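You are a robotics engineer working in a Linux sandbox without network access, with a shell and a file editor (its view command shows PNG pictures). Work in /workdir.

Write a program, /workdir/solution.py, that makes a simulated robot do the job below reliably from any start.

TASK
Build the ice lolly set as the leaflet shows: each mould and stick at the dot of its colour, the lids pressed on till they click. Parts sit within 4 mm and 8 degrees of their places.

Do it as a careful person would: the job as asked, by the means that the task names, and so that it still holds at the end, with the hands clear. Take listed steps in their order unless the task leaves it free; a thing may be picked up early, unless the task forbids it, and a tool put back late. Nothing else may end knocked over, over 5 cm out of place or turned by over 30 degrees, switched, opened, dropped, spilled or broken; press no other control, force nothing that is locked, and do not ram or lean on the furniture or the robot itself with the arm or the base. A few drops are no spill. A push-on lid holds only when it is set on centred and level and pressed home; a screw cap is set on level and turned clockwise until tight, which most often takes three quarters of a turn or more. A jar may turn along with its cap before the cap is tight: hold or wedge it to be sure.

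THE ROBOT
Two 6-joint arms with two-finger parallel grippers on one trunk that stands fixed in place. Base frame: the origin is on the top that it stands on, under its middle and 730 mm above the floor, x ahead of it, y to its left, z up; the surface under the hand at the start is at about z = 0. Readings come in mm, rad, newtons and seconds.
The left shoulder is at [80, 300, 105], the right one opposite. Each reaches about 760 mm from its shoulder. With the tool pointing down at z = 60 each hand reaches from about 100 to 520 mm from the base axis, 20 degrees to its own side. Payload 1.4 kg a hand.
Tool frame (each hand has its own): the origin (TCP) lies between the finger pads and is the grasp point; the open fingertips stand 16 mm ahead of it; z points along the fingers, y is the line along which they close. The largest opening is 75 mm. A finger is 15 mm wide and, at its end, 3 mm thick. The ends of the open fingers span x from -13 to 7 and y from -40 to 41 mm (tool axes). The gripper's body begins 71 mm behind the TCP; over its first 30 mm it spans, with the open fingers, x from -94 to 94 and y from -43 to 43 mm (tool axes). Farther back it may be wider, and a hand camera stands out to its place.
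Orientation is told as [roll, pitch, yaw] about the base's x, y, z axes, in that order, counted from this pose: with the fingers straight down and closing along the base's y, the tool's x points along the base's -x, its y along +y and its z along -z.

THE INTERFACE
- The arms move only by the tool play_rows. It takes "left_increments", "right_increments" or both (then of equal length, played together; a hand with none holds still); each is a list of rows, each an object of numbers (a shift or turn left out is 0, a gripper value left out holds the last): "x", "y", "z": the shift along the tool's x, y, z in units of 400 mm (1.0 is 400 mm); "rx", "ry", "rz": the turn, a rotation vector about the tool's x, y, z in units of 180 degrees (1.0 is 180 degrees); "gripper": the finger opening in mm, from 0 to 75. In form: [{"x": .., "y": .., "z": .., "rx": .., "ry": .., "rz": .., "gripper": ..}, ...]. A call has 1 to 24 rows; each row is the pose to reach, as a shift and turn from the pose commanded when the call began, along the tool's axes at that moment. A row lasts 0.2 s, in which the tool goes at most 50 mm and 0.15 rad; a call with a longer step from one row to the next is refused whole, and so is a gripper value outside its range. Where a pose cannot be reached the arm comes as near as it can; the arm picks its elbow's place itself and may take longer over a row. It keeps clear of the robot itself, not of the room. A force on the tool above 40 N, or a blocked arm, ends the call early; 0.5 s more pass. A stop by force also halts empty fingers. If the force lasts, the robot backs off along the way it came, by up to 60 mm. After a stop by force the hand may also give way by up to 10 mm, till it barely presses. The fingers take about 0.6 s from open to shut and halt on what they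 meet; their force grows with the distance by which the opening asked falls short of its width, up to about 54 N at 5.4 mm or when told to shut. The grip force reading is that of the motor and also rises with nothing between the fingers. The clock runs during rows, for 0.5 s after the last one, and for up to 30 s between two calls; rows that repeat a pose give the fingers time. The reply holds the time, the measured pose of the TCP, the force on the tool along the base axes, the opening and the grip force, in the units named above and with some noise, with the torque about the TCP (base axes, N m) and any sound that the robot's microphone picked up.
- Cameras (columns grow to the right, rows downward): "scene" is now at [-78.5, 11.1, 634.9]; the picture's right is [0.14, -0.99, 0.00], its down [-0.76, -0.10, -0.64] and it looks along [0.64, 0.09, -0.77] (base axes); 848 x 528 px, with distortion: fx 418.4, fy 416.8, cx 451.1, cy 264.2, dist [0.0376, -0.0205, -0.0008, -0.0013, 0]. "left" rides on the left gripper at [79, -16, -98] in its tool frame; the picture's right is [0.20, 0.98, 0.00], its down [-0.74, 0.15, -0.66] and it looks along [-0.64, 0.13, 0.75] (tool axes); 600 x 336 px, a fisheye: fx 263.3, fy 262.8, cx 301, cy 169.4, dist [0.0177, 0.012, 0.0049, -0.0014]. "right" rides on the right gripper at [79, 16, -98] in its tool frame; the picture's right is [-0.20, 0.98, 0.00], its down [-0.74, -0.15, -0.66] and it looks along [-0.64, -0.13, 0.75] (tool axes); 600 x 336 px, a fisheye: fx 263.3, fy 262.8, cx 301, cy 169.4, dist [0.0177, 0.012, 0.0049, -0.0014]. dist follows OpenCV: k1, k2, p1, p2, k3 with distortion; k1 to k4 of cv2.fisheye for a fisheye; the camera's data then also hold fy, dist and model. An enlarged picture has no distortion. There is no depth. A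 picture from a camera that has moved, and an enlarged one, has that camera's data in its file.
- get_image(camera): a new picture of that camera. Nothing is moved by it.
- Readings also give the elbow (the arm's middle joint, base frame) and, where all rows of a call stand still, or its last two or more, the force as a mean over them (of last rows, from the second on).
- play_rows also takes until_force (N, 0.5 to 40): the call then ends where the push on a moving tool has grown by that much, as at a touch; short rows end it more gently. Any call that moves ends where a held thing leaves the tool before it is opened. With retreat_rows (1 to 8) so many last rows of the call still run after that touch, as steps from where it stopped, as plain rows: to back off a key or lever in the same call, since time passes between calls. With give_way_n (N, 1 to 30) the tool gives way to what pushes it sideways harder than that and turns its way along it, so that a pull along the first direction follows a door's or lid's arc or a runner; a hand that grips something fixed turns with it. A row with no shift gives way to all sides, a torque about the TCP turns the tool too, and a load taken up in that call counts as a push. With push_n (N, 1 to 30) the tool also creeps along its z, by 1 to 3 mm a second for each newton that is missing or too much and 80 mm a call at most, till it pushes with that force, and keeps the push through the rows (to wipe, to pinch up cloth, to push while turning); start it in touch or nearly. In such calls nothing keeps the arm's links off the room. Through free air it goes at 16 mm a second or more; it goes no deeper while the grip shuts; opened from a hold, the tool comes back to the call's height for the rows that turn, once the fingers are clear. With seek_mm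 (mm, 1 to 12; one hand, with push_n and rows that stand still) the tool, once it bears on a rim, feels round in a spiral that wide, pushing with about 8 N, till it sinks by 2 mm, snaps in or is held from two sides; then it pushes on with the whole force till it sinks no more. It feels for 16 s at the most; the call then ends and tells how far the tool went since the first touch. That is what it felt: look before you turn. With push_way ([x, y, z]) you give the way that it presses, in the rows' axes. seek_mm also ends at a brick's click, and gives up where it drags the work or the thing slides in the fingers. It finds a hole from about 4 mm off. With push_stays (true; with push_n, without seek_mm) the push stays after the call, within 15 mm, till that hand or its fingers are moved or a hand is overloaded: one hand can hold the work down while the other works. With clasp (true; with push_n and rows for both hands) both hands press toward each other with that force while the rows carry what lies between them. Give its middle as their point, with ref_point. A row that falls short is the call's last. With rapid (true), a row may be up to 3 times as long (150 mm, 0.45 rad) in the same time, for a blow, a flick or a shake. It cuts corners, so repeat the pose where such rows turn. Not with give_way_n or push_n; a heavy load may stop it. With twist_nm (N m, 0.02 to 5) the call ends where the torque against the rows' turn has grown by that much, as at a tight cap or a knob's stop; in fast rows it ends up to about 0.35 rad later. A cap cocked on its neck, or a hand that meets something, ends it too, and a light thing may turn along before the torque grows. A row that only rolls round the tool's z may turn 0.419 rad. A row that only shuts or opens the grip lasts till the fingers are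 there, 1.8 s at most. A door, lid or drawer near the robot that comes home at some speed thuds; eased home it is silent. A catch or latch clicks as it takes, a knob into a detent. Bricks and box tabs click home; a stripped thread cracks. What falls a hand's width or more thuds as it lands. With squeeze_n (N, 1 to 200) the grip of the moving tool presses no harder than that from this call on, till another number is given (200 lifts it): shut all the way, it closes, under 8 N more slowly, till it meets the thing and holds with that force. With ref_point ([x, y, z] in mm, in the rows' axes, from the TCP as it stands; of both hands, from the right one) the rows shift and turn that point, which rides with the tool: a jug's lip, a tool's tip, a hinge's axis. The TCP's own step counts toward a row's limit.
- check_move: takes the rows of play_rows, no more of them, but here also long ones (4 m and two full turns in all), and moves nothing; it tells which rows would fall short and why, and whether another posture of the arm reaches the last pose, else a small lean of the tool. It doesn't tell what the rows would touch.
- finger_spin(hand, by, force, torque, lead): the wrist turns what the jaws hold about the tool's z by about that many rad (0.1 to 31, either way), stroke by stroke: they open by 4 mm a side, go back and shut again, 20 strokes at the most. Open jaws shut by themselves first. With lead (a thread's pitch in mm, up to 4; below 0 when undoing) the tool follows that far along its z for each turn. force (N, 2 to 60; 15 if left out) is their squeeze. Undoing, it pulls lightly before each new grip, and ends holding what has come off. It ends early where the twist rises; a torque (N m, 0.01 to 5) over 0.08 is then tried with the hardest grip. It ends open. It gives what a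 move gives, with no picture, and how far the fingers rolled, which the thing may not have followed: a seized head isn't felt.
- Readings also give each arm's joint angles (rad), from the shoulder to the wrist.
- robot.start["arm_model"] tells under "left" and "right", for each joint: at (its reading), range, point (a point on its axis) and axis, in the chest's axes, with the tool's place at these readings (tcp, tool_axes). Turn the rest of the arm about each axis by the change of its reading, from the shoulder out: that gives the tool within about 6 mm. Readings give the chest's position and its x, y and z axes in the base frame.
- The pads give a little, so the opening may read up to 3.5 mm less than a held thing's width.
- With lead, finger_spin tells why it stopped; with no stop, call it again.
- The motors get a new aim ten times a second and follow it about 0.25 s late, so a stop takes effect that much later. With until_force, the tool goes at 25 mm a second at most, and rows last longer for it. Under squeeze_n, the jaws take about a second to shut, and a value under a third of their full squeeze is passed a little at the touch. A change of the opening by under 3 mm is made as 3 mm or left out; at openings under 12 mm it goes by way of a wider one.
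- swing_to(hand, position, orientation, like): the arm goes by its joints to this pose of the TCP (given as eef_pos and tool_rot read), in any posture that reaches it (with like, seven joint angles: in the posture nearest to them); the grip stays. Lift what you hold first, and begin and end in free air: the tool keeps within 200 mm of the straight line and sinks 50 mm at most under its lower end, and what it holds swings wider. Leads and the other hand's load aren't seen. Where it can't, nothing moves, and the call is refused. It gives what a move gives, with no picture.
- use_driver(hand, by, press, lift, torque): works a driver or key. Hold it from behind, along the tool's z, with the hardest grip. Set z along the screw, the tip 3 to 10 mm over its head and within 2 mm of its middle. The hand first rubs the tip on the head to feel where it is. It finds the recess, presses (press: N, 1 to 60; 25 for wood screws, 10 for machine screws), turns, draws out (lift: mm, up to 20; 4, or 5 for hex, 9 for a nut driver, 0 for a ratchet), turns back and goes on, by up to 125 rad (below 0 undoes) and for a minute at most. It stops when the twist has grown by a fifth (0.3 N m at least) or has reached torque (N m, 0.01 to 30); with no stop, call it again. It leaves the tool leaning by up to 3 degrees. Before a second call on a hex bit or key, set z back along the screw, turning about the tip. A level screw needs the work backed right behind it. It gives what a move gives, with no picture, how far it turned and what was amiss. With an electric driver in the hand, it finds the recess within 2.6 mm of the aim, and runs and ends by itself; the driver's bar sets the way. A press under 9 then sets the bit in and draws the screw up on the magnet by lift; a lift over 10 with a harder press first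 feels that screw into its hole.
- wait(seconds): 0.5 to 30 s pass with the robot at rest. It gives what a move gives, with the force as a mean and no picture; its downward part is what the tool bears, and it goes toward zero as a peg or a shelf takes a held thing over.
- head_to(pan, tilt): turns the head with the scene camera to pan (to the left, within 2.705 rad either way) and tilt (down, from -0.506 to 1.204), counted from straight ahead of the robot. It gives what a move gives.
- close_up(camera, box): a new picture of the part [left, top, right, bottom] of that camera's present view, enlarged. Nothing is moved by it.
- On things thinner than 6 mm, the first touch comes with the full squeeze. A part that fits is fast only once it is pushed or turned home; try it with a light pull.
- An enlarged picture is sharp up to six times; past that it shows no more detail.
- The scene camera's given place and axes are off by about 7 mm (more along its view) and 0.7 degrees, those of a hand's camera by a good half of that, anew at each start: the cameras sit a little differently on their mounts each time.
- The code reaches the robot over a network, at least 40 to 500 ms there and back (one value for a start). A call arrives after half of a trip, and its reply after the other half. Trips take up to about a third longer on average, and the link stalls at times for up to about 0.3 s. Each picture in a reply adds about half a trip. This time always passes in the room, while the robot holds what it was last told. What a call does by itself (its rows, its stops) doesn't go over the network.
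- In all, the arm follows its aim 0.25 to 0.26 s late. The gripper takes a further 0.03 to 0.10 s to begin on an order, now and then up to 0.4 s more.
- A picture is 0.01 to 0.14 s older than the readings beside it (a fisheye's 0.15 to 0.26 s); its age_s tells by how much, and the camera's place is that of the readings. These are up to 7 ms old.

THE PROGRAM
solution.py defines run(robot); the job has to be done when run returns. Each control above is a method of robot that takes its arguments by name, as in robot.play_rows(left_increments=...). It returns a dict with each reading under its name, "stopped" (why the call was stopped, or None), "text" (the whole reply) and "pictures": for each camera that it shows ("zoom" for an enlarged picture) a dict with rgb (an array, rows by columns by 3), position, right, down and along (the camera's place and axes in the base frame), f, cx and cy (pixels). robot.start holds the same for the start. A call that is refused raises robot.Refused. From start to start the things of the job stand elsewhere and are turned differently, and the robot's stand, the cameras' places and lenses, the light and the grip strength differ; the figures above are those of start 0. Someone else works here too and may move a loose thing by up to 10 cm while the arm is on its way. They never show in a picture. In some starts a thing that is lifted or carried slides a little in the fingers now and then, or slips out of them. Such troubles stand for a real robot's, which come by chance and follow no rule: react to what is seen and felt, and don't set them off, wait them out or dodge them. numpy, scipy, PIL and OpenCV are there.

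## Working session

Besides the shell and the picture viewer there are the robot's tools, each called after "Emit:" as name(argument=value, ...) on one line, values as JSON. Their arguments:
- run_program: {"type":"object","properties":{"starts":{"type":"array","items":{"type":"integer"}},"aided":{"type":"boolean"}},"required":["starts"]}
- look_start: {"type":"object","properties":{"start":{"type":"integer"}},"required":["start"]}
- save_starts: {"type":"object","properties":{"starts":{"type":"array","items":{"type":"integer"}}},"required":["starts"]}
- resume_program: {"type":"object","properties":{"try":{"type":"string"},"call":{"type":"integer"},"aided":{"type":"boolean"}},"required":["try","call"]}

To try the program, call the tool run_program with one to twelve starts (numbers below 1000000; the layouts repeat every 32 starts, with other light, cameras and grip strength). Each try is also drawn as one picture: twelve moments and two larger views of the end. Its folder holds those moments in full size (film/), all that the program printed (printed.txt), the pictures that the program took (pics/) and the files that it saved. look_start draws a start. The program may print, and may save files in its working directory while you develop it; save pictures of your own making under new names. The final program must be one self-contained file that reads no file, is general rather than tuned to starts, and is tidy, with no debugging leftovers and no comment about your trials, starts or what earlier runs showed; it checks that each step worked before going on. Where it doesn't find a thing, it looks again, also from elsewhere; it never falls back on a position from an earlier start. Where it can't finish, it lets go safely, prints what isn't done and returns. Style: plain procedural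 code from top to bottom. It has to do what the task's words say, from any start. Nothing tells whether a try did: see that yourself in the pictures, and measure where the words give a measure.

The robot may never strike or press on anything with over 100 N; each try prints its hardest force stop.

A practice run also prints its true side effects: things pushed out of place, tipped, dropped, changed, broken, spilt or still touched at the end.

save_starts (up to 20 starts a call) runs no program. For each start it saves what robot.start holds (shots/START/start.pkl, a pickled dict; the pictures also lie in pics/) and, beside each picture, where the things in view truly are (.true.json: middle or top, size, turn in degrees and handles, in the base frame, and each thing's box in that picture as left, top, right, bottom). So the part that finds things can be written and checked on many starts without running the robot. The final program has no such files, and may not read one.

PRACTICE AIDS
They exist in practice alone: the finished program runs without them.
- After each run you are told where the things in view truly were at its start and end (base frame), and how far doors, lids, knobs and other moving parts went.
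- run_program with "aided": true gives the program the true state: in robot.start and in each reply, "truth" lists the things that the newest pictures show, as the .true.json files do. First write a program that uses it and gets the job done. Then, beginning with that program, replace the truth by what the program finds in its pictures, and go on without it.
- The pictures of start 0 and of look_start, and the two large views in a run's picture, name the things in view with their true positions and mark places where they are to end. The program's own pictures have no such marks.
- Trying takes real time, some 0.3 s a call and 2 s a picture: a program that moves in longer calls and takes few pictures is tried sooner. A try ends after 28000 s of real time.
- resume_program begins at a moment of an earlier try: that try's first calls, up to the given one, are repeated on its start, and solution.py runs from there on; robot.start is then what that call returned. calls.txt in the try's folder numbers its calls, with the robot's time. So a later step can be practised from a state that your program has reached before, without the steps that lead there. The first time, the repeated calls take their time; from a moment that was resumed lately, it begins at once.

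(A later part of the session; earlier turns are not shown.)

```bash
cd /workdir; wc -l src/*.py dev/*.py; cat src/p1*.py src/p2*.py
```

```text
    84 src/p1_geometry.py
   193 src/p2_shapes.py
   151 src/p3_arm.py
   259 src/p4_vision.py
   294 src/p5_survey.py
   234 src/p6_motion.py
   182 src/p7_plan.py
   333 src/p8_work.py
    96 dev/base.py
   123 dev/debug.py
    22 dev/e1.py
    23 dev/e2.py
    28 dev/e3.py
    26 dev/e4.py
    21 dev/e5.py
    36 dev/e6.py
    13 dev/e7.py
    13 dev/e8.py
    28 dev/e9.py
    19 dev/ed.py
    60 dev/emu.py
   138 dev/fit0.py
    18 dev/kin0.py
  1715 dev/lib.py
    11 dev/m1.py
    22 dev/m2.py
    15 dev/m3.py
    23 dev/m4.py
    26 dev/m5.py
    33 dev/meas.py
    19 dev/mont.py
    21 dev/s1.py
     9 dev/t1.py
    11 dev/t10.py
    23 dev/t11.py
    11 dev/t12.py
    13 dev/t13.py
    18 dev/t14.py
    16 dev/t15.py
    22 dev/t16.py
    12 dev/t17.py
    13 dev/t2.py
    23 dev/t3.py
    23 dev/t4.py
    18 dev/t5.py
    31 dev/t6.py
     9 dev/t7.py
    26 dev/t8.py
    14 dev/t9.py
     4 dev/v.py
    37 dev/x1.py
  4612 total
"""Builds the ice lolly set: end frames, deck, moulds, lids, sticks and filler, in the leaflet's order.

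Every thing has a small shape model whose edges are fitted to the pictures. The stand's base also
serves to calibrate the scene camera and both arms. Lengths are in mm, angles in rad, and a pose is
a 4 x 4 matrix in the robot's base frame.
"""
from types import SimpleNamespace as Record

import cv2
import numpy as np
from numpy.linalg import inv, norm
from scipy.optimize import least_squares

# ---------------------------------------------------------------- poses

DEG = np.pi / 180
X, Y, Z = np.eye(3)


def pose(place=(0, 0, 0), turn=(0, 0, 0)):
    """The pose at this place, turned by this rotation vector."""
    out = np.eye(4)
    out[:3, :3] = cv2.Rodrigues(np.array(turn, float))[0]
    out[:3, 3] = place
    return out


def spin(axis, angle):
    """The turn about an axis; for many angles, many turns."""
    cross = np.zeros((4, 4))
    cross[:3, :3] = np.cross(np.eye(3), axis)
    angle = np.asarray(angle, float)[..., None, None]
    return np.eye(4) + np.sin(angle) * cross + (1 - np.cos(angle)) * (cross @ cross)


def raised(T, height):
    return pose(Z * height) @ T


def turn_of(T):
    """The rotation vector of a pose."""
    return cv2.Rodrigues(np.ascontiguousarray(T[:3, :3]))[0].ravel()


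def carry(T, points):
    return np.asarray(points, float) @ T[:3, :3].T + T[:3, 3]


def unit(v):
    return v / (norm(v, axis=-1, keepdims=True) + 1e-12)


def nudge(frame, step):
    """The motion that shifts and turns by the six numbers of step, along the axes of frame."""
    return frame @ pose(step[:3], step[3:]) @ inv(frame)


def offset(frame, motion):
    """The six numbers of a motion along the axes of frame: the inverse of nudge."""
    local = inv(frame) @ motion @ frame
    return np.r_[local[:3, 3], turn_of(local)]


def blend(A, B, share):
    """The pose at this share of the straight way from A to B."""
    out = A @ pose(turn=turn_of(inv(A) @ B) * share)
    out[:3, 3] = A[:3, 3] + (B[:3, 3] - A[:3, 3]) * share
    return out


def gap_between(A, B):
    """Distance and angle between two poses."""
    return norm(A[:3, 3] - B[:3, 3]), norm(turn_of(inv(A) @ B))


def heading(v):
    return np.arctan2(v[..., 1], v[..., 0])


def spread(shift, rise, tilt, yaw):
    """How far a pose may be off: sideways and up in mm, in tilt and yaw in degrees."""
    return np.array([shift, shift, rise, tilt * DEG, tilt * DEG, yaw * DEG])


# ---------------------------------------------------------------- shapes

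def oblong(z, width, length, radius=0.0, at=(0, 0), steps=3):
    """A level ring of points: a rectangle with rounded corners."""
    points = []
    for k, (sx, sy) in enumerate([(1, 1), (-1, 1), (-1, -1), (1, -1)]):
        for a in (k + np.arange(steps + 1) / max(steps, 1)) * np.pi / 2:
            points.append([at[0] + sx * (width / 2 - radius) + radius * np.cos(a),
                           at[1] + sy * (length / 2 - radius) + radius * np.sin(a), z])
    return np.array(points)


def square(z, width, length, at=(0, 0)):
    return oblong(z, width, length, 0, at, 0)


def circle(z, diameter, at=(0, 0), count=24):
    a = np.arange(count) * 2 * np.pi / count
    return np.stack([at[0] + diameter / 2 * np.cos(a), at[1] + diameter / 2 * np.sin(a), np.full(count, z)], 1)


def loft(rings, first=-Z, last=Z, caps=(True, True)):
    """A skin over rings, as edges (both ends, normals to the left and right) and triangles.

    first and last are the normals of the faces that adjoin the first and the last ring.
    """
    here = np.array(rings, float)
    onward = np.roll(here, -1, 1)
    count = here.shape[1]
    sides = unit(np.cross(onward[1:] - here[:-1], here[1:] - onward[:-1]))
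    normals = np.concatenate([np.tile(first, (1, count, 1)), sides, np.tile(last, (1, count, 1))])
    edges = [np.stack([here, onward, normals[1:], normals[:-1]], 2),
             np.stack([here[:-1], here[1:], np.roll(sides, 1, 1), sides], 2)]
    faces = [np.stack([here[:-1], onward[:-1], onward[1:]], 2), np.stack([here[:-1], onward[1:], here[1:]], 2)]
    for capped, ring in zip(caps, (here[0][::-1], here[-1])):
        if capped:
            faces.append(np.stack([np.tile(ring[0], (count - 2, 1)), ring[1:-1], ring[2:]], 1))
    return np.concatenate([e.reshape(-1, 4, 3) for e in edges]), np.concatenate([f.reshape(-1, 3, 3) for f in faces])


def boss(rings):
    """A hollow wall that stands on a level face."""
    return loft(rings, first=Z, caps=(False, False))


def block(low, high, width, length, x=0, y=0):
    return loft([square(low, width, length, (x, y)), square(high, width, length, (x, y))])


def filling(box):
    """A block that hides what lies behind it, but has no edges to look for."""
    edges, faces = block(*box)
    return edges[:0], faces


def balls_in(middle, half):
    """Balls (x, y, z, radius) that fill a box."""
    radius = half.min()
    counts = np.ceil(2 * (half - radius) / max(1.6 * radius, 9)).astype(int) + 1
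    grid = np.meshgrid(*[np.linspace(radius - h, h - radius, min(n, 24)) for h, n in zip(half, counts)])
    return np.c_[np.stack(grid, -1).reshape(-1, 3) + middle, np.full(grid[0].size, max(radius, 1.3 * radius - 3.6))]


def shape(boxes, solids=None, trims=()):
    """Boxes (low, high, width, length, x, y) to keep clear of, and the skins that pictures show.

    The solids make the silhouette; the trims add detail to them.
    """
    solids = solids or [filling(box) for box in boxes]
    boxes = np.array([(tuple(box) + (0, 0))[:6] for box in boxes], float)
    middles, halves = np.c_[boxes[:, 4:], boxes[:, :2].mean(1)], np.c_[boxes[:, 2:4], boxes[:, 1] - boxes[:, 0]] / 2
    edges, faces = (np.concatenate(column) for column in zip(*solids, *trims))
    lumps = [np.unique(skin[1].reshape(-1, 3), axis=0) for skin in solids]
    low, high = (middles - halves).min(0), (middles + halves).max(0)
    return Record(edges=edges, faces=faces, lumps=lumps, corners=np.concatenate(lumps), middle=(low + high) / 2,
                  half=(high - low) / 2, radius=norm(high - low) / 2, box_middles=middles, box_halves=halves,
                  balls=np.concatenate([balls_in(*box) for box in zip(middles, halves)]))


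SEATS = [-100, -60, -20, 20, 60]     # along the base: the five moulds' rims, with the dots before them
SOCKETS = [-132, 132]
FILLER_SEAT = 102
DOT_ROW, PLATE, SHOULDER = -33, 12, 50
TRAY, RAILS, HOLDER_PITCH = 9, 21, 54


def base_shape():
    arc = np.linspace(0.05, np.pi / 2, 4)
    edge = [(2.8 * (1 - np.cos(a)), 2.8 * np.sin(a)) for a in arc]
    edge += [(PLATE - z, r) for z, r in edge[::-1]]
    rim = [(PLATE, 25.7, 42.1, 3.6), (18, 25.7, 42.1, 3.6), (18, 23.5, 39.8, 2), (16, 19.6, 36, 0.5),
           (PLATE, 19.6, 36, 0.5)]
    socket = [(PLATE, 16.7, 64.7, 4.5), (26, 16.7, 64.7, 4.5), (26, 11.5, 59.5, 1.5), (24.5, 8.55, 56.55, 0.3),
              (PLATE, 8.55, 56.55, 0.3)]
    return shape([(0, PLATE, 296, 90), (PLATE, 18, 186, 42, -20, 0)] + [(PLATE, 26, 17, 65, x, 0) for x in SOCKETS],
                 [loft([oblong(z, 290.4 + 2 * r, 84.4 + 2 * r, r) for z, r in edge])],
                 [boss([oblong(*ring, (x, 0), 2) for ring in profile])
                  for profile, places in ((rim, SEATS), (socket, SOCKETS)) for x in places])


def deck_shape():
    holes = sorted([(x, 23.4, 41.5) for x in SEATS] + [(x, 9.5, 25.4) for x in SOCKETS] + [(FILLER_SEAT, 17.2, 17.2)])
    ends = [-143] + [x + side * width / 2 for x, width, _ in holes for side in (-1, 1)] + [143]
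    boxes = [(0, 6, b - a, 56, (a + b) / 2, 0) for a, b in zip(ends[::2], ends[1::2])]
    boxes += [(0, 6, width, 28 - length / 2, x, side * (14 + length / 4))
              for x, width, length in holes for side in (-1, 1)]
    walls = [loft([square(z, width, length, (x, 0)) for z in (6, 0)], Z, -Z, (False, False))
             for x, width, length in holes]
    return shape(boxes, trims=walls + [loft([square(z, 286, 56) for z in (0, 6)], caps=(False, False))])


def rounded(*rings):
    return loft([oblong(*ring) for ring in rings])


def turned(*rings):
    return loft([circle(*ring) for ring in rings])


SHAPES = {
    "base": base_shape(),
    "deck": deck_shape(),
    "frame": shape([(0, SHOULDER, 8, 56), (SHOULDER, 68, 8, 24)],
                   [block(0, SHOULDER, 8, 56),
                    loft([square(SHOULDER, 8, 24), square(65, 8, 24), square(68, 4.2, 20.2)], Z, caps=(False, True))]),
    "mould": shape([(0, 20, 19, 36), (20, 75, 22, 40)],
                   [rounded((0, 16, 33, 4), (44, 22, 40, 4.7), (75, 22, 40, 4.7), (75, 17.5, 35.5, 2.8),
                            (40, 17.5, 35.5, 2.8))]),
    "lid": shape([(0, 6, 17, 35), (6, 15, 28, 48)],
                 [rounded((6, 28, 48, 5), (15, 28, 48, 5), (15, 8, 16, 0.3), (13, 4.6, 12.6, 0.2), (6.5, 4.6, 12.6, 0.2)),
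                  rounded((0, 15, 33, 2), (2, 17, 35, 2.5), (6, 17, 35, 2.5))]),
    "stick": shape([(0, 60, 4, 12), (60, 98, 10, 24)],
                   [rounded((0, 4, 12, 1), (60, 4, 12, 1)),
                    rounded((60, 8.2, 21.6, 3), (66, 10, 24, 3), (90, 10, 24, 3), (98, 8, 18, 3))]),
    "filler": shape([(0, 34, 16, 16), (34, 46, 28, 28), (46, 64, 38, 24), (46, 64, 24, 38)],
                    [turned((0, 12.4), (12, 16), (34, 16)),
                     turned((34, 24), (52, 38), (64, 38), (64, 34), (52, 34), (38, 20))]),
    "dot": shape([(0, 0.1, 12, 12)], [loft([circle(0, 12, count=12)])]),
    # The tray of the sticks and moulds, from the middle stick's foot, and that of the deck, from the deck's.
    "stick tray": shape([(-TRAY, 0, 270, 220, 0, -5)]
                        + [(0, 35, 11.5, 19.5, HOLDER_PITCH * k, 0) for k in range(-2, 3)]
                        + [(0, 12, 27, 44, HOLDER_PITCH * k, 74) for k in range(-2, 3)]),
    "deck tray": shape([(-21, -12, 270, 180, 0, -50), (-12, 0, 10, 66, -76, 0), (-12, 0, 10, 66, 76, 0),
                        (-12, -2, 14.5, 64, 30, -96), (-12, -2, 14.5, 64, 95, -96), (-12, 15, 27, 27, -66, -97)]),
    "leaflet": shape([(0, 303, 80, 424, 40, 0)], [block(0, 300, 2, 420, 1, 0)]),
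    "wall": shape([(0, 1500, 200, 3000, 100, 0)]),
    "table": shape([(-100, 0, 3000, 3000)]),
    "trunk": shape([(0, 30, 110, 110), (0, 800, 70, 70, -20, 0), (0, 150, 100, 100, 60, 300), (0, 150, 100, 100, 60, -300)]),
}


def thing(kind, colour=None, T=None):
    return Record(kind=kind, colour=colour, shape=SHAPES[kind], T=T, sunk=-1, seat=None, shifts=0)


def middle_of(item):
    return carry(item.T, item.shape.middle)


def corners_of(item):
    return carry(item.T, item.shape.corners)


# For each kind of part, in the leaflet's order: the ways it can rest, the turns that leave it looking
# the same, the level of its foot in the stand, how deep it goes into its seat and into a holder, the
# kind that it is set into, and where it can be held (place, line of the fingers, width), the best first.
UPRIGHT, HALF_TURN, UPSIDE_DOWN = np.eye(4), spin(Z, np.pi), spin(Y, np.pi)
ON_FACE, ON_EDGE = spin(Y, np.pi / 2), spin(X, np.pi / 2)
KINDS = {
    "frame": Record(rests=[UPRIGHT, ON_FACE, ON_EDGE], same=[UPRIGHT, HALF_TURN],
                    level=PLATE, depth=14, sunk=10, host=None,
                    holds=[((0, 0, 58), Y, 24), ((0, 0, 57), X, 8), ((0, 0, 42), Y, 56), ((0, 0, 42), X, 8),
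                           ((0, 0, 14), Y, 56), ((0, 0, 14), X, 8)]),
    "deck": Record(rests=[UPRIGHT, ON_EDGE], same=[UPRIGHT, pose((0, 0, 6), X * np.pi)],
                   level=PLATE + SHOULDER, depth=18, sunk=-1, host="frame",
                   holds=[((0, 0, 3), X, 16.6), ((0, 0, 3), Y, 56), ((-50, 0, 3), Y, 56), ((50, 0, 3), Y, 56)]),
    "mould": Record(rests=[UPRIGHT, spin(Y, 87 * DEG), spin(X, 86 * DEG), UPSIDE_DOWN], same=[UPRIGHT, HALF_TURN],
                    level=PLATE, depth=56, sunk=12, host="deck",
                    holds=[((0, 0, 68), Y, 40), ((0, 0, 68), X, 22), ((0, 0, 46), Y, 40), ((0, 0, 46), X, 22),
                           ((0, 0, 22), Y, 36.5), ((0, 0, 22), X, 19)]),
    "lid": Record(rests=[UPRIGHT, UPSIDE_DOWN, ON_FACE], same=[UPRIGHT, HALF_TURN],
                  level=81, depth=6, sunk=-1, host="mould",
                  holds=[((0, 0, 10.5), Y, 48), ((0, 0, 10.5), X, 28), ((0, 0, 7.5), Z, 15)]),
    "stick": Record(rests=[UPRIGHT, spin(Y, 87.5 * DEG), spin(X, 85 * DEG)], same=[UPRIGHT, HALF_TURN],
                    level=36, depth=60, sunk=38, host="lid",
                    holds=[((0, 0, 81), Y, 24), ((0, 0, 81), X, 10), ((0, 0, 42), Y, 12), ((0, 0, 42), X, 4)]),
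    "filler": Record(rests=[UPRIGHT, spin(Y, 77 * DEG), UPSIDE_DOWN], same=list(spin(Z, np.arange(18) * 20 * DEG)),
                     level=34, depth=34, sunk=-1, host="deck",
                     holds=[((0, 0, z), spin(Z, a)[:3, 0], width) for z, width in ((58, 38), (23, 16))
                            for a in np.arange(6) * 30 * DEG]),
}
```

```bash
cd /workdir; cat src/p3*.py src/p4*.py
```

```text
# ---------------------------------------------------------------- the arms

SIDE = {"left": 1, "right": -1}
FINGERS_DOWN = spin(Y, np.pi)
# Joints here: shoulder yaw, shoulder pitch, elbow, wrist pitch, wrist swing, wrist roll.
JOINT_AXES = np.array([Z, Y, Y, Y, X, Z])
JOINT_PLACES = [pose((60, 0, 105)), pose((20, 0, 0)), pose((0, 0, 264), -Y * np.pi / 2),
                pose((245, 0, 60), -Y * np.pi / 2), pose((0, 0, -74)), pose()]
TOOL_PLACE = pose((-44, 0, -166.3), Y * np.pi)
JOINT_LOW = np.array([-2.0, -1.2, 0.035, -1.535, -1.4, -2.059])
JOINT_HIGH = np.array([2.0, 2.059, 2.7, 1.535, 1.4, 2.059])
STIFFNESS = np.array([80, 80, 80, 10, 10, 10.0])                  # N m a rad
PLAY = np.array([0.14, 0.03, 0.02, 0.04, 0.08, 0.05]) * DEG       # how far a link trails its motor
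SAG = np.array([0, 0.05, 0.05, 0.35, 0.5, 0]) * DEG               # its bend for each N m of weight
FRICTION = np.array([0.25, 0.2, 0.15, 0.44, 0.5, 0.36]) * DEG     # how far a motor trails its command,
DRAG = np.array([0, 0.072, 0.068, 0.1, 0.1, 0]) * DEG             # and how much farther for each N m of weight
LINK_MASSES = [(1, 1.2, (0, 0, 132)), (2, 1.0, (130, 0, 55)), (3, 0.45, (20, 0, -60)), (4, 0.4, (0, 0, -20)),
               (5, 0.6, (0, 0, -80))]


def link_poses(q, hand):
    """The poses of the six links and of the tool; q may hold many postures."""
    T, links = pose(Y * 300 * SIDE[hand]), []
    for k in range(6):
        T = T @ JOINT_PLACES[k] @ spin(JOINT_AXES[k], q[..., k])
        links.append(T)
    return np.stack(links + [T @ TOOL_PLACE], -3)


def tool_pose(q, hand):
    return link_poses(q, hand)[..., 6, :, :]


def joints_for(T, hand):
    """The joint angles that put the tool at T; out of reach, the elbow's lies beyond its range."""
    wrist = T @ inv(TOOL_PLACE)
    place = wrist[..., :3, 3] - JOINT_PLACES[0][:3, 3] - Y * 300 * SIDE[hand]
    yaw = heading(place)
    M = spin(Z, -yaw) @ wrist
    pitch = np.arctan2(M[..., 0, 2], M[..., 2, 2])
    out, up = norm(place[..., :2], axis=-1) - 20 + 74 * np.sin(pitch), place[..., 2] + 74 * np.cos(pitch)
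    forearm = np.hypot(245, 60)
    cosine = (out ** 2 + up ** 2 - 264 ** 2 - forearm ** 2) / (2 * 264 * forearm)
    bend = np.arccos(np.clip(cosine, -1, 1))
    shoulder = np.arctan2(out, up) - np.arctan2(forearm * np.sin(bend), 264 + forearm * np.cos(bend))
    elbow = np.where(cosine < 0.96, bend + np.arctan2(60, 245), -1.0)
    return np.stack([yaw, shoulder, elbow, (pitch - shoulder - elbow) % (2 * np.pi) - np.pi,
                     np.arcsin(np.clip(-M[..., 1, 2], -1, 1)), np.arctan2(M[..., 1, 0], M[..., 1, 1])], -1)


def joint_room(q):
    """How far the joints are from their nearest end."""
    return np.minimum(q - JOINT_LOW, JOINT_HIGH - q).min(-1)


def joint_torques(links, point, force):
    """The torques (N m) that a force at a point gives about the six joints."""
    axes = np.einsum("jab,jb->ja", links[:6, :3, :3], JOINT_AXES)
    return (np.cross(point - links[:6, :3, 3], force) * axes).sum(1) / 1000


def weight_torques(q, hand):
    links = link_poses(q, hand)
    return sum(joint_torques(links, carry(links[k], at), -9.81 * mass * Z) * (np.arange(6) <= k)
               for k, mass, at in LINK_MASSES)


def sag_at(q, hand):
    return SAG * weight_torques(q, hand)


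def link_angles(arm, T):
    """The angles at which the links truly stand when the tool is at T."""
    return joints_for(inv(arm.fix) @ T, arm.hand)


def motor_angles(arm, angles):
    """The readings at which the links stand at these angles, apart from the joints' play."""
    return angles - arm.zero - sag_at(angles, arm.hand)


def note_tool(arm, read):
    """Takes in a reading of the tool's pose, and works out where the arm truly is."""
    q = joints_for(read, arm.hand)
    arm.trail = np.clip(arm.trail - (q - arm.q), -PLAY, PLAY)
    arm.q = q
    arm.angles = q + arm.zero + arm.trail + sag_at(q, arm.hand)
    arm.T = arm.fix @ tool_pose(arm.angles, arm.hand)
    if arm.held is not None:
        arm.held.T = arm.T @ arm.grasp


def read_tool(reply, hand):
    roll, pitch, yaw = reply[hand + "_tool_rot"]
    return pose(reply[hand + "_eef_pos"], Z * yaw) @ spin(Y, pitch) @ spin(X, roll) @ FINGERS_DOWN


def camera_pose(picture):
    u, _, v = np.linalg.svd(np.array([picture["right"], picture["down"], picture["along"]]).T)
    out = pose(picture["position"])
    out[:3, :3] = u @ v
    return out


def new_arm(start, hand):
    read = read_tool(start, hand)
    q, mount = joints_for(read, hand), inv(read) @ camera_pose(start["pictures"][hand])
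    return Record(hand=hand, q=q, angles=q, command=q, T=read, opening=start[hand + "_opening"], zero=np.zeros(6),
                  trail=np.zeros(6), bias=np.zeros(6), stand=np.eye(4), fix=np.eye(4), told_mount=mount, mount=mount,
                  doubt=30, held=None, grasp=None, width=0)


def leaning(place, yaw, tilt):
    """The tool at a place, its fingers leaning by tilt toward the heading yaw, the camera behind."""
    return pose(place, Z * yaw) @ spin(Y, -tilt) @ FINGERS_DOWN


def finger_shape(side):
    """A wedge whose pad lies at y = 0. Its sections: z, how far back it reaches along x, its thickness."""
    sections = [(-68, -104, 31), (-44, -88, 24), (-26, -51, 14), (-12, -36, 7), (-3, -27, 5), (5, -17, 4),
                (11, -9, 3.5), (16, -2, 3)]
    boxes = [(low[0], high[0], 7 - (low[1] + high[1]) / 2, low[2], 3.5 + (low[1] + high[1]) / 4, side * low[2] / 2)
             for low, high in zip(sections, sections[1:])]
    rings = [square(z, 9 - back, thick + 1, ((7 + back) / 2, side * thick / 2)) for z, back, thick in sections]
    return shape(boxes, [loft(rings)])


for _side in (1, -1):
    SHAPES["finger", _side] = finger_shape(_side)
    SHAPES["palm", _side] = shape([(-92, -60, 112, 94, -46, 0), (-114, -80, 30, 36, -86, 0), (-200, -88, 66, 66, -45, 0),
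                                   (-126, -108, 100, 18, 30, -10 * _side), (-131, -92, 39, 39, 89, -16 * _side)])
SHAPES["wrist"] = shape([(-106, -40, 130, 64, 34, 0), (-45, 35, 76, 85)])
SHAPES["forearm"] = shape([(20, 100, 300, 80, 120, 0)])
SHAPES["upper arm"] = shape([(0, 300, 90, 90)])


def hand_parts(arm, tool, opening):
    fingers = [thing(("finger", side), T=tool @ pose(Y * side * opening / 2)) for side in (1, -1)]
    return fingers + [thing(("palm", SIDE[arm.hand]), T=tool)]


def arm_parts(arm, links, opening):
    """The arm's parts as things, from the fingers up; links may hold many postures."""
    limbs = [thing(kind, T=links[..., k, :, :]) for k, kind in ((3, "wrist"), (2, "forearm"), (1, "upper arm"))]
    return hand_parts(arm, links[..., 6, :, :], opening) + limbs


def parts_now(arm):
    return arm_parts(arm, arm.fix @ link_poses(arm.angles, arm.hand), arm.opening)


# ---------------------------------------------------------------- pictures

# For each colour: the middle and half width of its hues, and its least and greatest saturation.
COLOURS = {"red": (4, 12, 0.58, 2), "orange": (28.5, 8.5, 0.68, 2), "yellow": (47, 9.5, 0.62, 2),
           "green": (97, 30, 0.42, 2), "purple": (275, 27, 0.33, 2), "blue": (215, 14, 0.38, 2),
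           "pink": (337, 22, 0.22, 0.7)}
LOLLIES = ["purple", "yellow", "red", "orange", "green"]


def likeness(image, colour, pale=False):
    """For each pixel, from 0 to 1, how much it is of this colour; with pale, also where gloss washes it out."""
    hue, saturation, value = np.moveaxis(cv2.cvtColor(image, cv2.COLOR_RGB2HSV), -1, 0)
    if colour == "white" and pale:
        return np.clip((0.38 - saturation) / 0.15, 0, 1) * np.clip(value / 0.15 - 1, 0, 1)
    if colour == "white":
        return np.clip((0.28 - saturation) / 0.18, 0, 1) * np.clip(value - 0.05, 0, 1)
    middle, width, least, most = COLOURS[colour]
    off = np.abs((hue - middle + 180) % 360 - 180)
    rich = saturation / (least + 0.15) if pale else (saturation - least) / 0.1 + 0.5
    return (np.clip((width - off) / (6 if pale else 3) + 0.5 + 0.3 * pale, 0, 1) * np.clip(rich, 0, 1)
            * np.clip((most - saturation) / 0.1 + 0.5, 0, 1) * np.clip((value - 0.03) / 0.05, 0, 1))


def project(view, points):
    """The pixels of points that are given in the camera's axes."""
    lens, k = view.lens, view.lens.get("dist")
    if lens.get("model") == "fisheye":
        out = np.hypot(points[..., 0], points[..., 1]) + 1e-9
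        angle = np.minimum(np.arctan2(out, points[..., 2]), 1.8)
        scale = angle * np.polyval(np.r_[k[::-1], 1], angle ** 2) / out
        x, y = points[..., 0] * scale, points[..., 1] * scale
    else:
        depth = np.maximum(points[..., 2], 1.0)
        x, y = points[..., 0] / depth, points[..., 1] / depth
        if k is not None:
            r2 = np.minimum(x * x + y * y, 2.5)
            scale = 1 + k[0] * r2 + k[1] * r2 ** 2 + k[4] * r2 ** 3
            x, y = (x * scale + 2 * k[2] * x * y + k[3] * (r2 + 2 * x * x),
                    y * scale + 2 * k[3] * x * y + k[2] * (r2 + 2 * y * y))
    return np.stack([lens["f"] * x + lens["cx"], lens.get("fy", lens["f"]) * y + lens["cy"]], -1)


def pixels(view, points):
    return project(view, carry(inv(view.T), points))


def in_picture(view, uv, border=4):
    rows, columns = view.image.shape[:2]
    return (uv >= border).all(-1) & (uv[..., 0] < columns - border) & (uv[..., 1] < rows - border)


def colours_at(view, uv):
    uv = uv.astype(np.float32)
    return cv2.remap(view.image, uv[..., 0], uv[..., 1], cv2.INTER_LINEAR, borderMode=cv2.BORDER_REPLICATE)


def sight_line(view, uv):
    """The direction in which the camera sees a pixel, or each of many."""
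    flat = np.zeros(np.shape(uv))
    for _ in range(8):
        angle = norm(flat, axis=-1, keepdims=True) * (view.lens.get("model") == "fisheye")
        ray = np.concatenate([flat * np.sinc(angle / np.pi), np.cos(angle)], -1)
        flat = flat + (uv - project(view, ray)) / view.lens["f"]
    return unit(ray) @ view.T[:3, :3].T


def at_height(view, uv, z):
    ray = sight_line(view, uv)
    return view.T[:3, 3] + ray * (z - view.T[2, 3]) / np.minimum(ray[..., 2:], -0.05)


def pixels_per_mm(view, point):
    return view.lens["f"] / norm(point - view.T[:3, 3])


def new_view(job, camera, picture):
    """A picture with its colour cast taken out, and where its camera truly was."""
    image = cv2.GaussianBlur(picture["rgb"].astype(np.float32), (0, 0), 0.8)
    if camera not in job.white:
        darkest = image.min(2)
        job.white[camera] = image[darkest > np.percentile(darkest, 97)].mean(0)
    view = Record(camera=camera, lens={k: v for k, v in picture.items() if k != "rgb"}, image=image / job.white[camera])
    if camera == "scene":
        view.T = job.scene_fix @ camera_pose(picture)
    else:
        arm = job.arms[camera]
        note_tool(arm, camera_pose(picture) @ inv(arm.told_mount))
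        view.T = arm.T @ arm.mount
    view.robot = [part for arm in job.arms.values() for part in parts_now(arm)[:3 if arm.hand == camera else 6]]
    job.lenses.setdefault(camera, view)
    return view


def wide_view(job, camera):
    return new_view(job, camera, job.robot.get_image(camera=camera)["pictures"][camera])


def close_view(job, camera, points, border=6):
    """An enlarged picture of the part of the camera's view that holds these points."""
    whole = job.lenses[camera]
    T = job.scene_T if camera == "scene" else job.arms[camera].T @ job.arms[camera].mount
    uv = project(whole, carry(inv(T), points))
    size = np.array(whole.image.shape[1::-1])
    low, high = np.clip(uv.min(0) - border, 0, size), np.clip(uv.max(0) + border, 0, size)
    half = np.maximum((high - low) / 2, size / 11 if camera == "scene" else 36)
    middle = np.clip((low + high) / 2, half, size - half)
    box = [int(round(v)) for v in (*(middle - half), *(middle + half))]
    return new_view(job, camera, job.robot.close_up(camera=camera, box=box)["pictures"]["zoom"])


# ---------------------------------------------------------------- fitting shapes to pictures

def behind(view, points, things, slack=0.3):
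    """Which points (in the camera's axes) lie behind one of the things."""
    out = np.zeros(len(points), bool)
    far = norm(points, axis=1)
    rays = (points / far[:, None]).astype(np.float32)
    to_camera = inv(view.T)
    for item in things:
        M = to_camera @ item.T
        middle = carry(M, item.shape.middle)
        along = rays @ middle
        near = np.flatnonzero(~out & (middle @ middle - along ** 2 < item.shape.radius ** 2)
                              & (far > along - item.shape.radius))
        if len(near):
            a, b, c = np.moveaxis(carry(M, item.shape.faces), 1, 0)
            planes = np.array([np.cross(a, b), np.cross(b, c), np.cross(c, a)])
            volume = (planes[0] * c).sum(1)
            facing = volume < -1e-6
            sides = rays[near] @ planes[:, facing].transpose(0, 2, 1).astype(np.float32)
            inside = (sides <= 0).all(0) & (sides.sum(0) * (far[near, None] - slack) < volume[facing])
            out[near] = inside.any(1)
    return out


def edge_points(view, item, scene, spacing):
    """Points along the edges of the item that this view shows, with their normals in the picture.

    At a border (1) the item's colour ends along the normal, or begins (-1).
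    """
    M = inv(view.T) @ item.T
    edges = item.shape.edges
    start, end = carry(M, edges[:, 0]), carry(M, edges[:, 1])
    left, right = edges[:, 2] @ M[:3, :3].T, edges[:, 3] @ M[:3, :3].T
    left_seen, right_seen = (left * start).sum(1) < 0, (right * start).sum(1) < 0
    convex = (np.cross(left, right) * (end - start)).sum(1) > -1e-6
    outline = (left_seen != right_seen) & convex
    crease = left_seen & right_seen & ((left * right).sum(1) < 0.8)
    length = np.minimum(norm(project(view, end) - project(view, start), axis=1), 1500)
    count = np.where((outline | crease) & (start[:, 2] > 15) & (end[:, 2] > 15), length / spacing + 0.6, 0).astype(int)
    k = np.repeat(np.arange(len(edges)), count)
    share = (np.arange(len(k)) - np.repeat(np.cumsum(count) - count, count) + 0.5) / count[k]
    points = start[k] + (end - start)[k] * share[:, None]
    keep = in_picture(view, project(view, points)) & (carry(inv(M), points)[:, 2] > item.sunk)
    points, k = points[keep], k[keep]
    keep = ~behind(view, points + 0.05 * (left + right)[k], [item] + [s for s in scene if s is not item] + view.robot)
    points, k = points[keep], k[keep]
    uv = project(view, points)
    way = unit(end - start)[k] * np.where(left_seen[k], 1, -1)[:, None]
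    along = unit(project(view, points + 0.01 * way) - uv)
    normal = np.stack([-along[:, 1], along[:, 0]], 1)
    slope = np.stack([((project(view, points + 0.01 * axis) - uv) * normal).sum(1) for axis in (X, Y, Z)], 1) / 0.01
    beyond = 20 * (points + 2.5 * slope / (slope ** 2).sum(1, keepdims=True))
    alike = behind(view, beyond, [item] + [s for s in scene if s.colour == item.colour and s is not item])
    outline, lighter = outline[k] & ~alike, np.where(crease[k], (right - left)[k] @ view.T[2, :3], 0)
    border = outline * 1.0
    if item.colour == "white":     # only its upper faces look white
        upper = np.where(left_seen[:, None], left, right)[k] @ view.T[2, :3] > 0.3
        border = border * upper - np.sign(lighter) * (np.abs(lighter) > 0.7) * convex[k]
    return Record(points=carry(view.T, points), uv=uv, along=along, normal=normal, slope=slope @ view.T[:3, :3].T,
                  outline=outline, lighter=lighter, border=border)


def seek_edges(view, found, colour, reach, rough):
    """For each edge point: how far along its normal the picture shows that edge, and how surely."""
    steps = np.arange(-int(2.5 * reach) - 6, int(2.5 * reach) + 7)
    across = found.uv[:, None] + steps[:, None] * found.normal[:, None]
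    line = sum(colours_at(view, across + side * found.along[:, None]) for side in (-1.5, 0, 1.5)) / 3
    white = colour == "white"
    own = likeness(line, colour, pale=not (white and rough))
    inner, outer = (own[:, :-6] + own[:, 1:-5]) / 2, (own[:, 6:] + own[:, 5:-1]) / 2
    ending = (inner - outer) * found.border[:, None]
    if rough:
        change = np.maximum(ending, 0) + 0.3 * (own[:, 2:-4] - own[:, 4:-2]) * found.border[:, None]
        sure = np.clip(2.5 * ending - 0.3, 0, 1)
    else:
        step = line[:, 4:-2] - line[:, 2:-4]
        change = norm(step, axis=2)
        wrong_way = step.sum(2) * found.lighter[:, None] * (np.abs(found.lighter[:, None]) > 0.25) < 0
        within = np.minimum(inner, outer) * np.where(wrong_way, 0.3 if white else 0.2, 0.7)
        bounding = inner * (1 - 0.45 * outer) if white else np.clip(0.28 + 1.5 * (inner - outer), 0, 1)
        fitting = np.where(found.outline[:, None], bounding, within)
        sure = fitting * np.clip(change / (norm(line[:, 3:-3], axis=2) + 0.15) / 0.07 - 0.25, 0, 1)
    before, here, after = change[:, :-2], change[:, 1:-1], change[:, 2:]
    place = steps[4:-4] + np.clip(0.5 * (before - after) / np.minimum(before - 2 * here + after, -1e-9), -1, 1)
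    sure = sure[:, 1:-1] * ((here > before) & (here >= after))
    best = (sure * np.sqrt(np.abs(here)) * np.exp(-0.5 * (place / reach) ** 2)).argmax(1)
    rows = np.arange(len(best))
    return place[rows, best], sure[rows, best]


def freedom(members, frame, doubt):
    """Things and views that may move as one, along the axes of frame, by about doubt."""
    return Record(members=members, frame=frame.copy(), doubt=np.array(doubt, float), moved=np.zeros(6))


def fit(views, targets, freedoms, scene, reaches=(2, 1.2, 0.7, 0.4, 0.3), rough=()):
    """Moves the freedoms' members till the targets' edges lie on those of the views.

    Each round looks as far as its reach (mm); the rough rounds come first and go by colour alone.
    Each target gets the length of its outline in view (seen), the share of it that was found (match),
    and the length of all its edges found less that of the outline missed (support).
    """
    # Besides, the outlines in each view may all lie a little too far in or out.
    weight = np.concatenate([f.doubt for f in freedoms] + [np.full(len(views), 0.4)]) ** -2
    for number, reach in enumerate(tuple(rough) + tuple(reaches)):
        rows, tally = [(np.zeros((0, len(weight))),) + (np.zeros(0),) * 5], []
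        for view in views:
            for item in targets:
                scale = pixels_per_mm(view, middle_of(item))
                spacing = np.clip(scale * item.shape.radius / 16, 3, 9) * (1.5 if number < len(rough) else 1)
                found = edge_points(view, item, scene, spacing)
                if len(found.uv) < 4:
                    continue
                window = np.clip(reach * scale, 1.0, 60)
                miss, sure = seek_edges(view, found, item.colour, window, number < len(rough))
                slopes = []
                for f in freedoms:
                    sign = any(m is item for m in f.members) - any(m is view for m in f.members)
                    lever = np.cross(found.points - f.frame[:3, 3], found.slope)
                    slopes += [sign * found.slope @ f.frame[:3, :3], sign * lever @ f.frame[:3, :3]]
                slopes += [found.border[:, None] * (other is view) for other in views]
                noise = (0.4 ** 2 + (0.08 * scale) ** 2 + (0.4 * window) ** 2) * 20 / spacing
                rows.append((np.hstack(slopes), miss, sure, *np.outer([noise, window, 0.8 + 0.3 * scale], miss * 0 + 1)))
                tally.append((item, found.outline | (found.border != 0), spacing / scale))
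        slopes, miss, sure, noise, window, tolerance = (np.concatenate(column) for column in zip(*rows))
        moved, step = np.concatenate([f.moved for f in freedoms] + [np.zeros(len(views))]), np.zeros(len(weight))
        for _ in range(5):
            trust = sure / noise / (1 + ((miss - slopes @ step) / window) ** 2) ** 2
            knowledge = slopes.T @ (slopes * trust[:, None])
            step = np.linalg.solve(knowledge + np.diag(weight), slopes.T @ (trust * miss) - weight * moved)
        for k, f in enumerate(freedoms):
            f.moved = f.moved + step[6 * k:6 * k + 6]
            motion = nudge(f.frame, step[6 * k:6 * k + 6])
            f.frame = motion @ f.frame
            for member in f.members:
                member.T = motion @ member.T
    hit, first = (np.abs(miss - slopes @ step) < tolerance) * np.clip(5 * sure - 0.75, 0, 1), 0
    for item in targets:
        item.match = item.seen = item.support = 0.0
    for item, outline, length in tally:
        own, first = hit[first:first + len(outline)], first + len(outline)
        item.match += length * (outline * own).sum()
        item.seen += length * outline.sum()
        item.support += length * (own.sum() - (outline * (1 - own)).sum())
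    for item in targets:
        item.match /= max(item.seen, 10)
```

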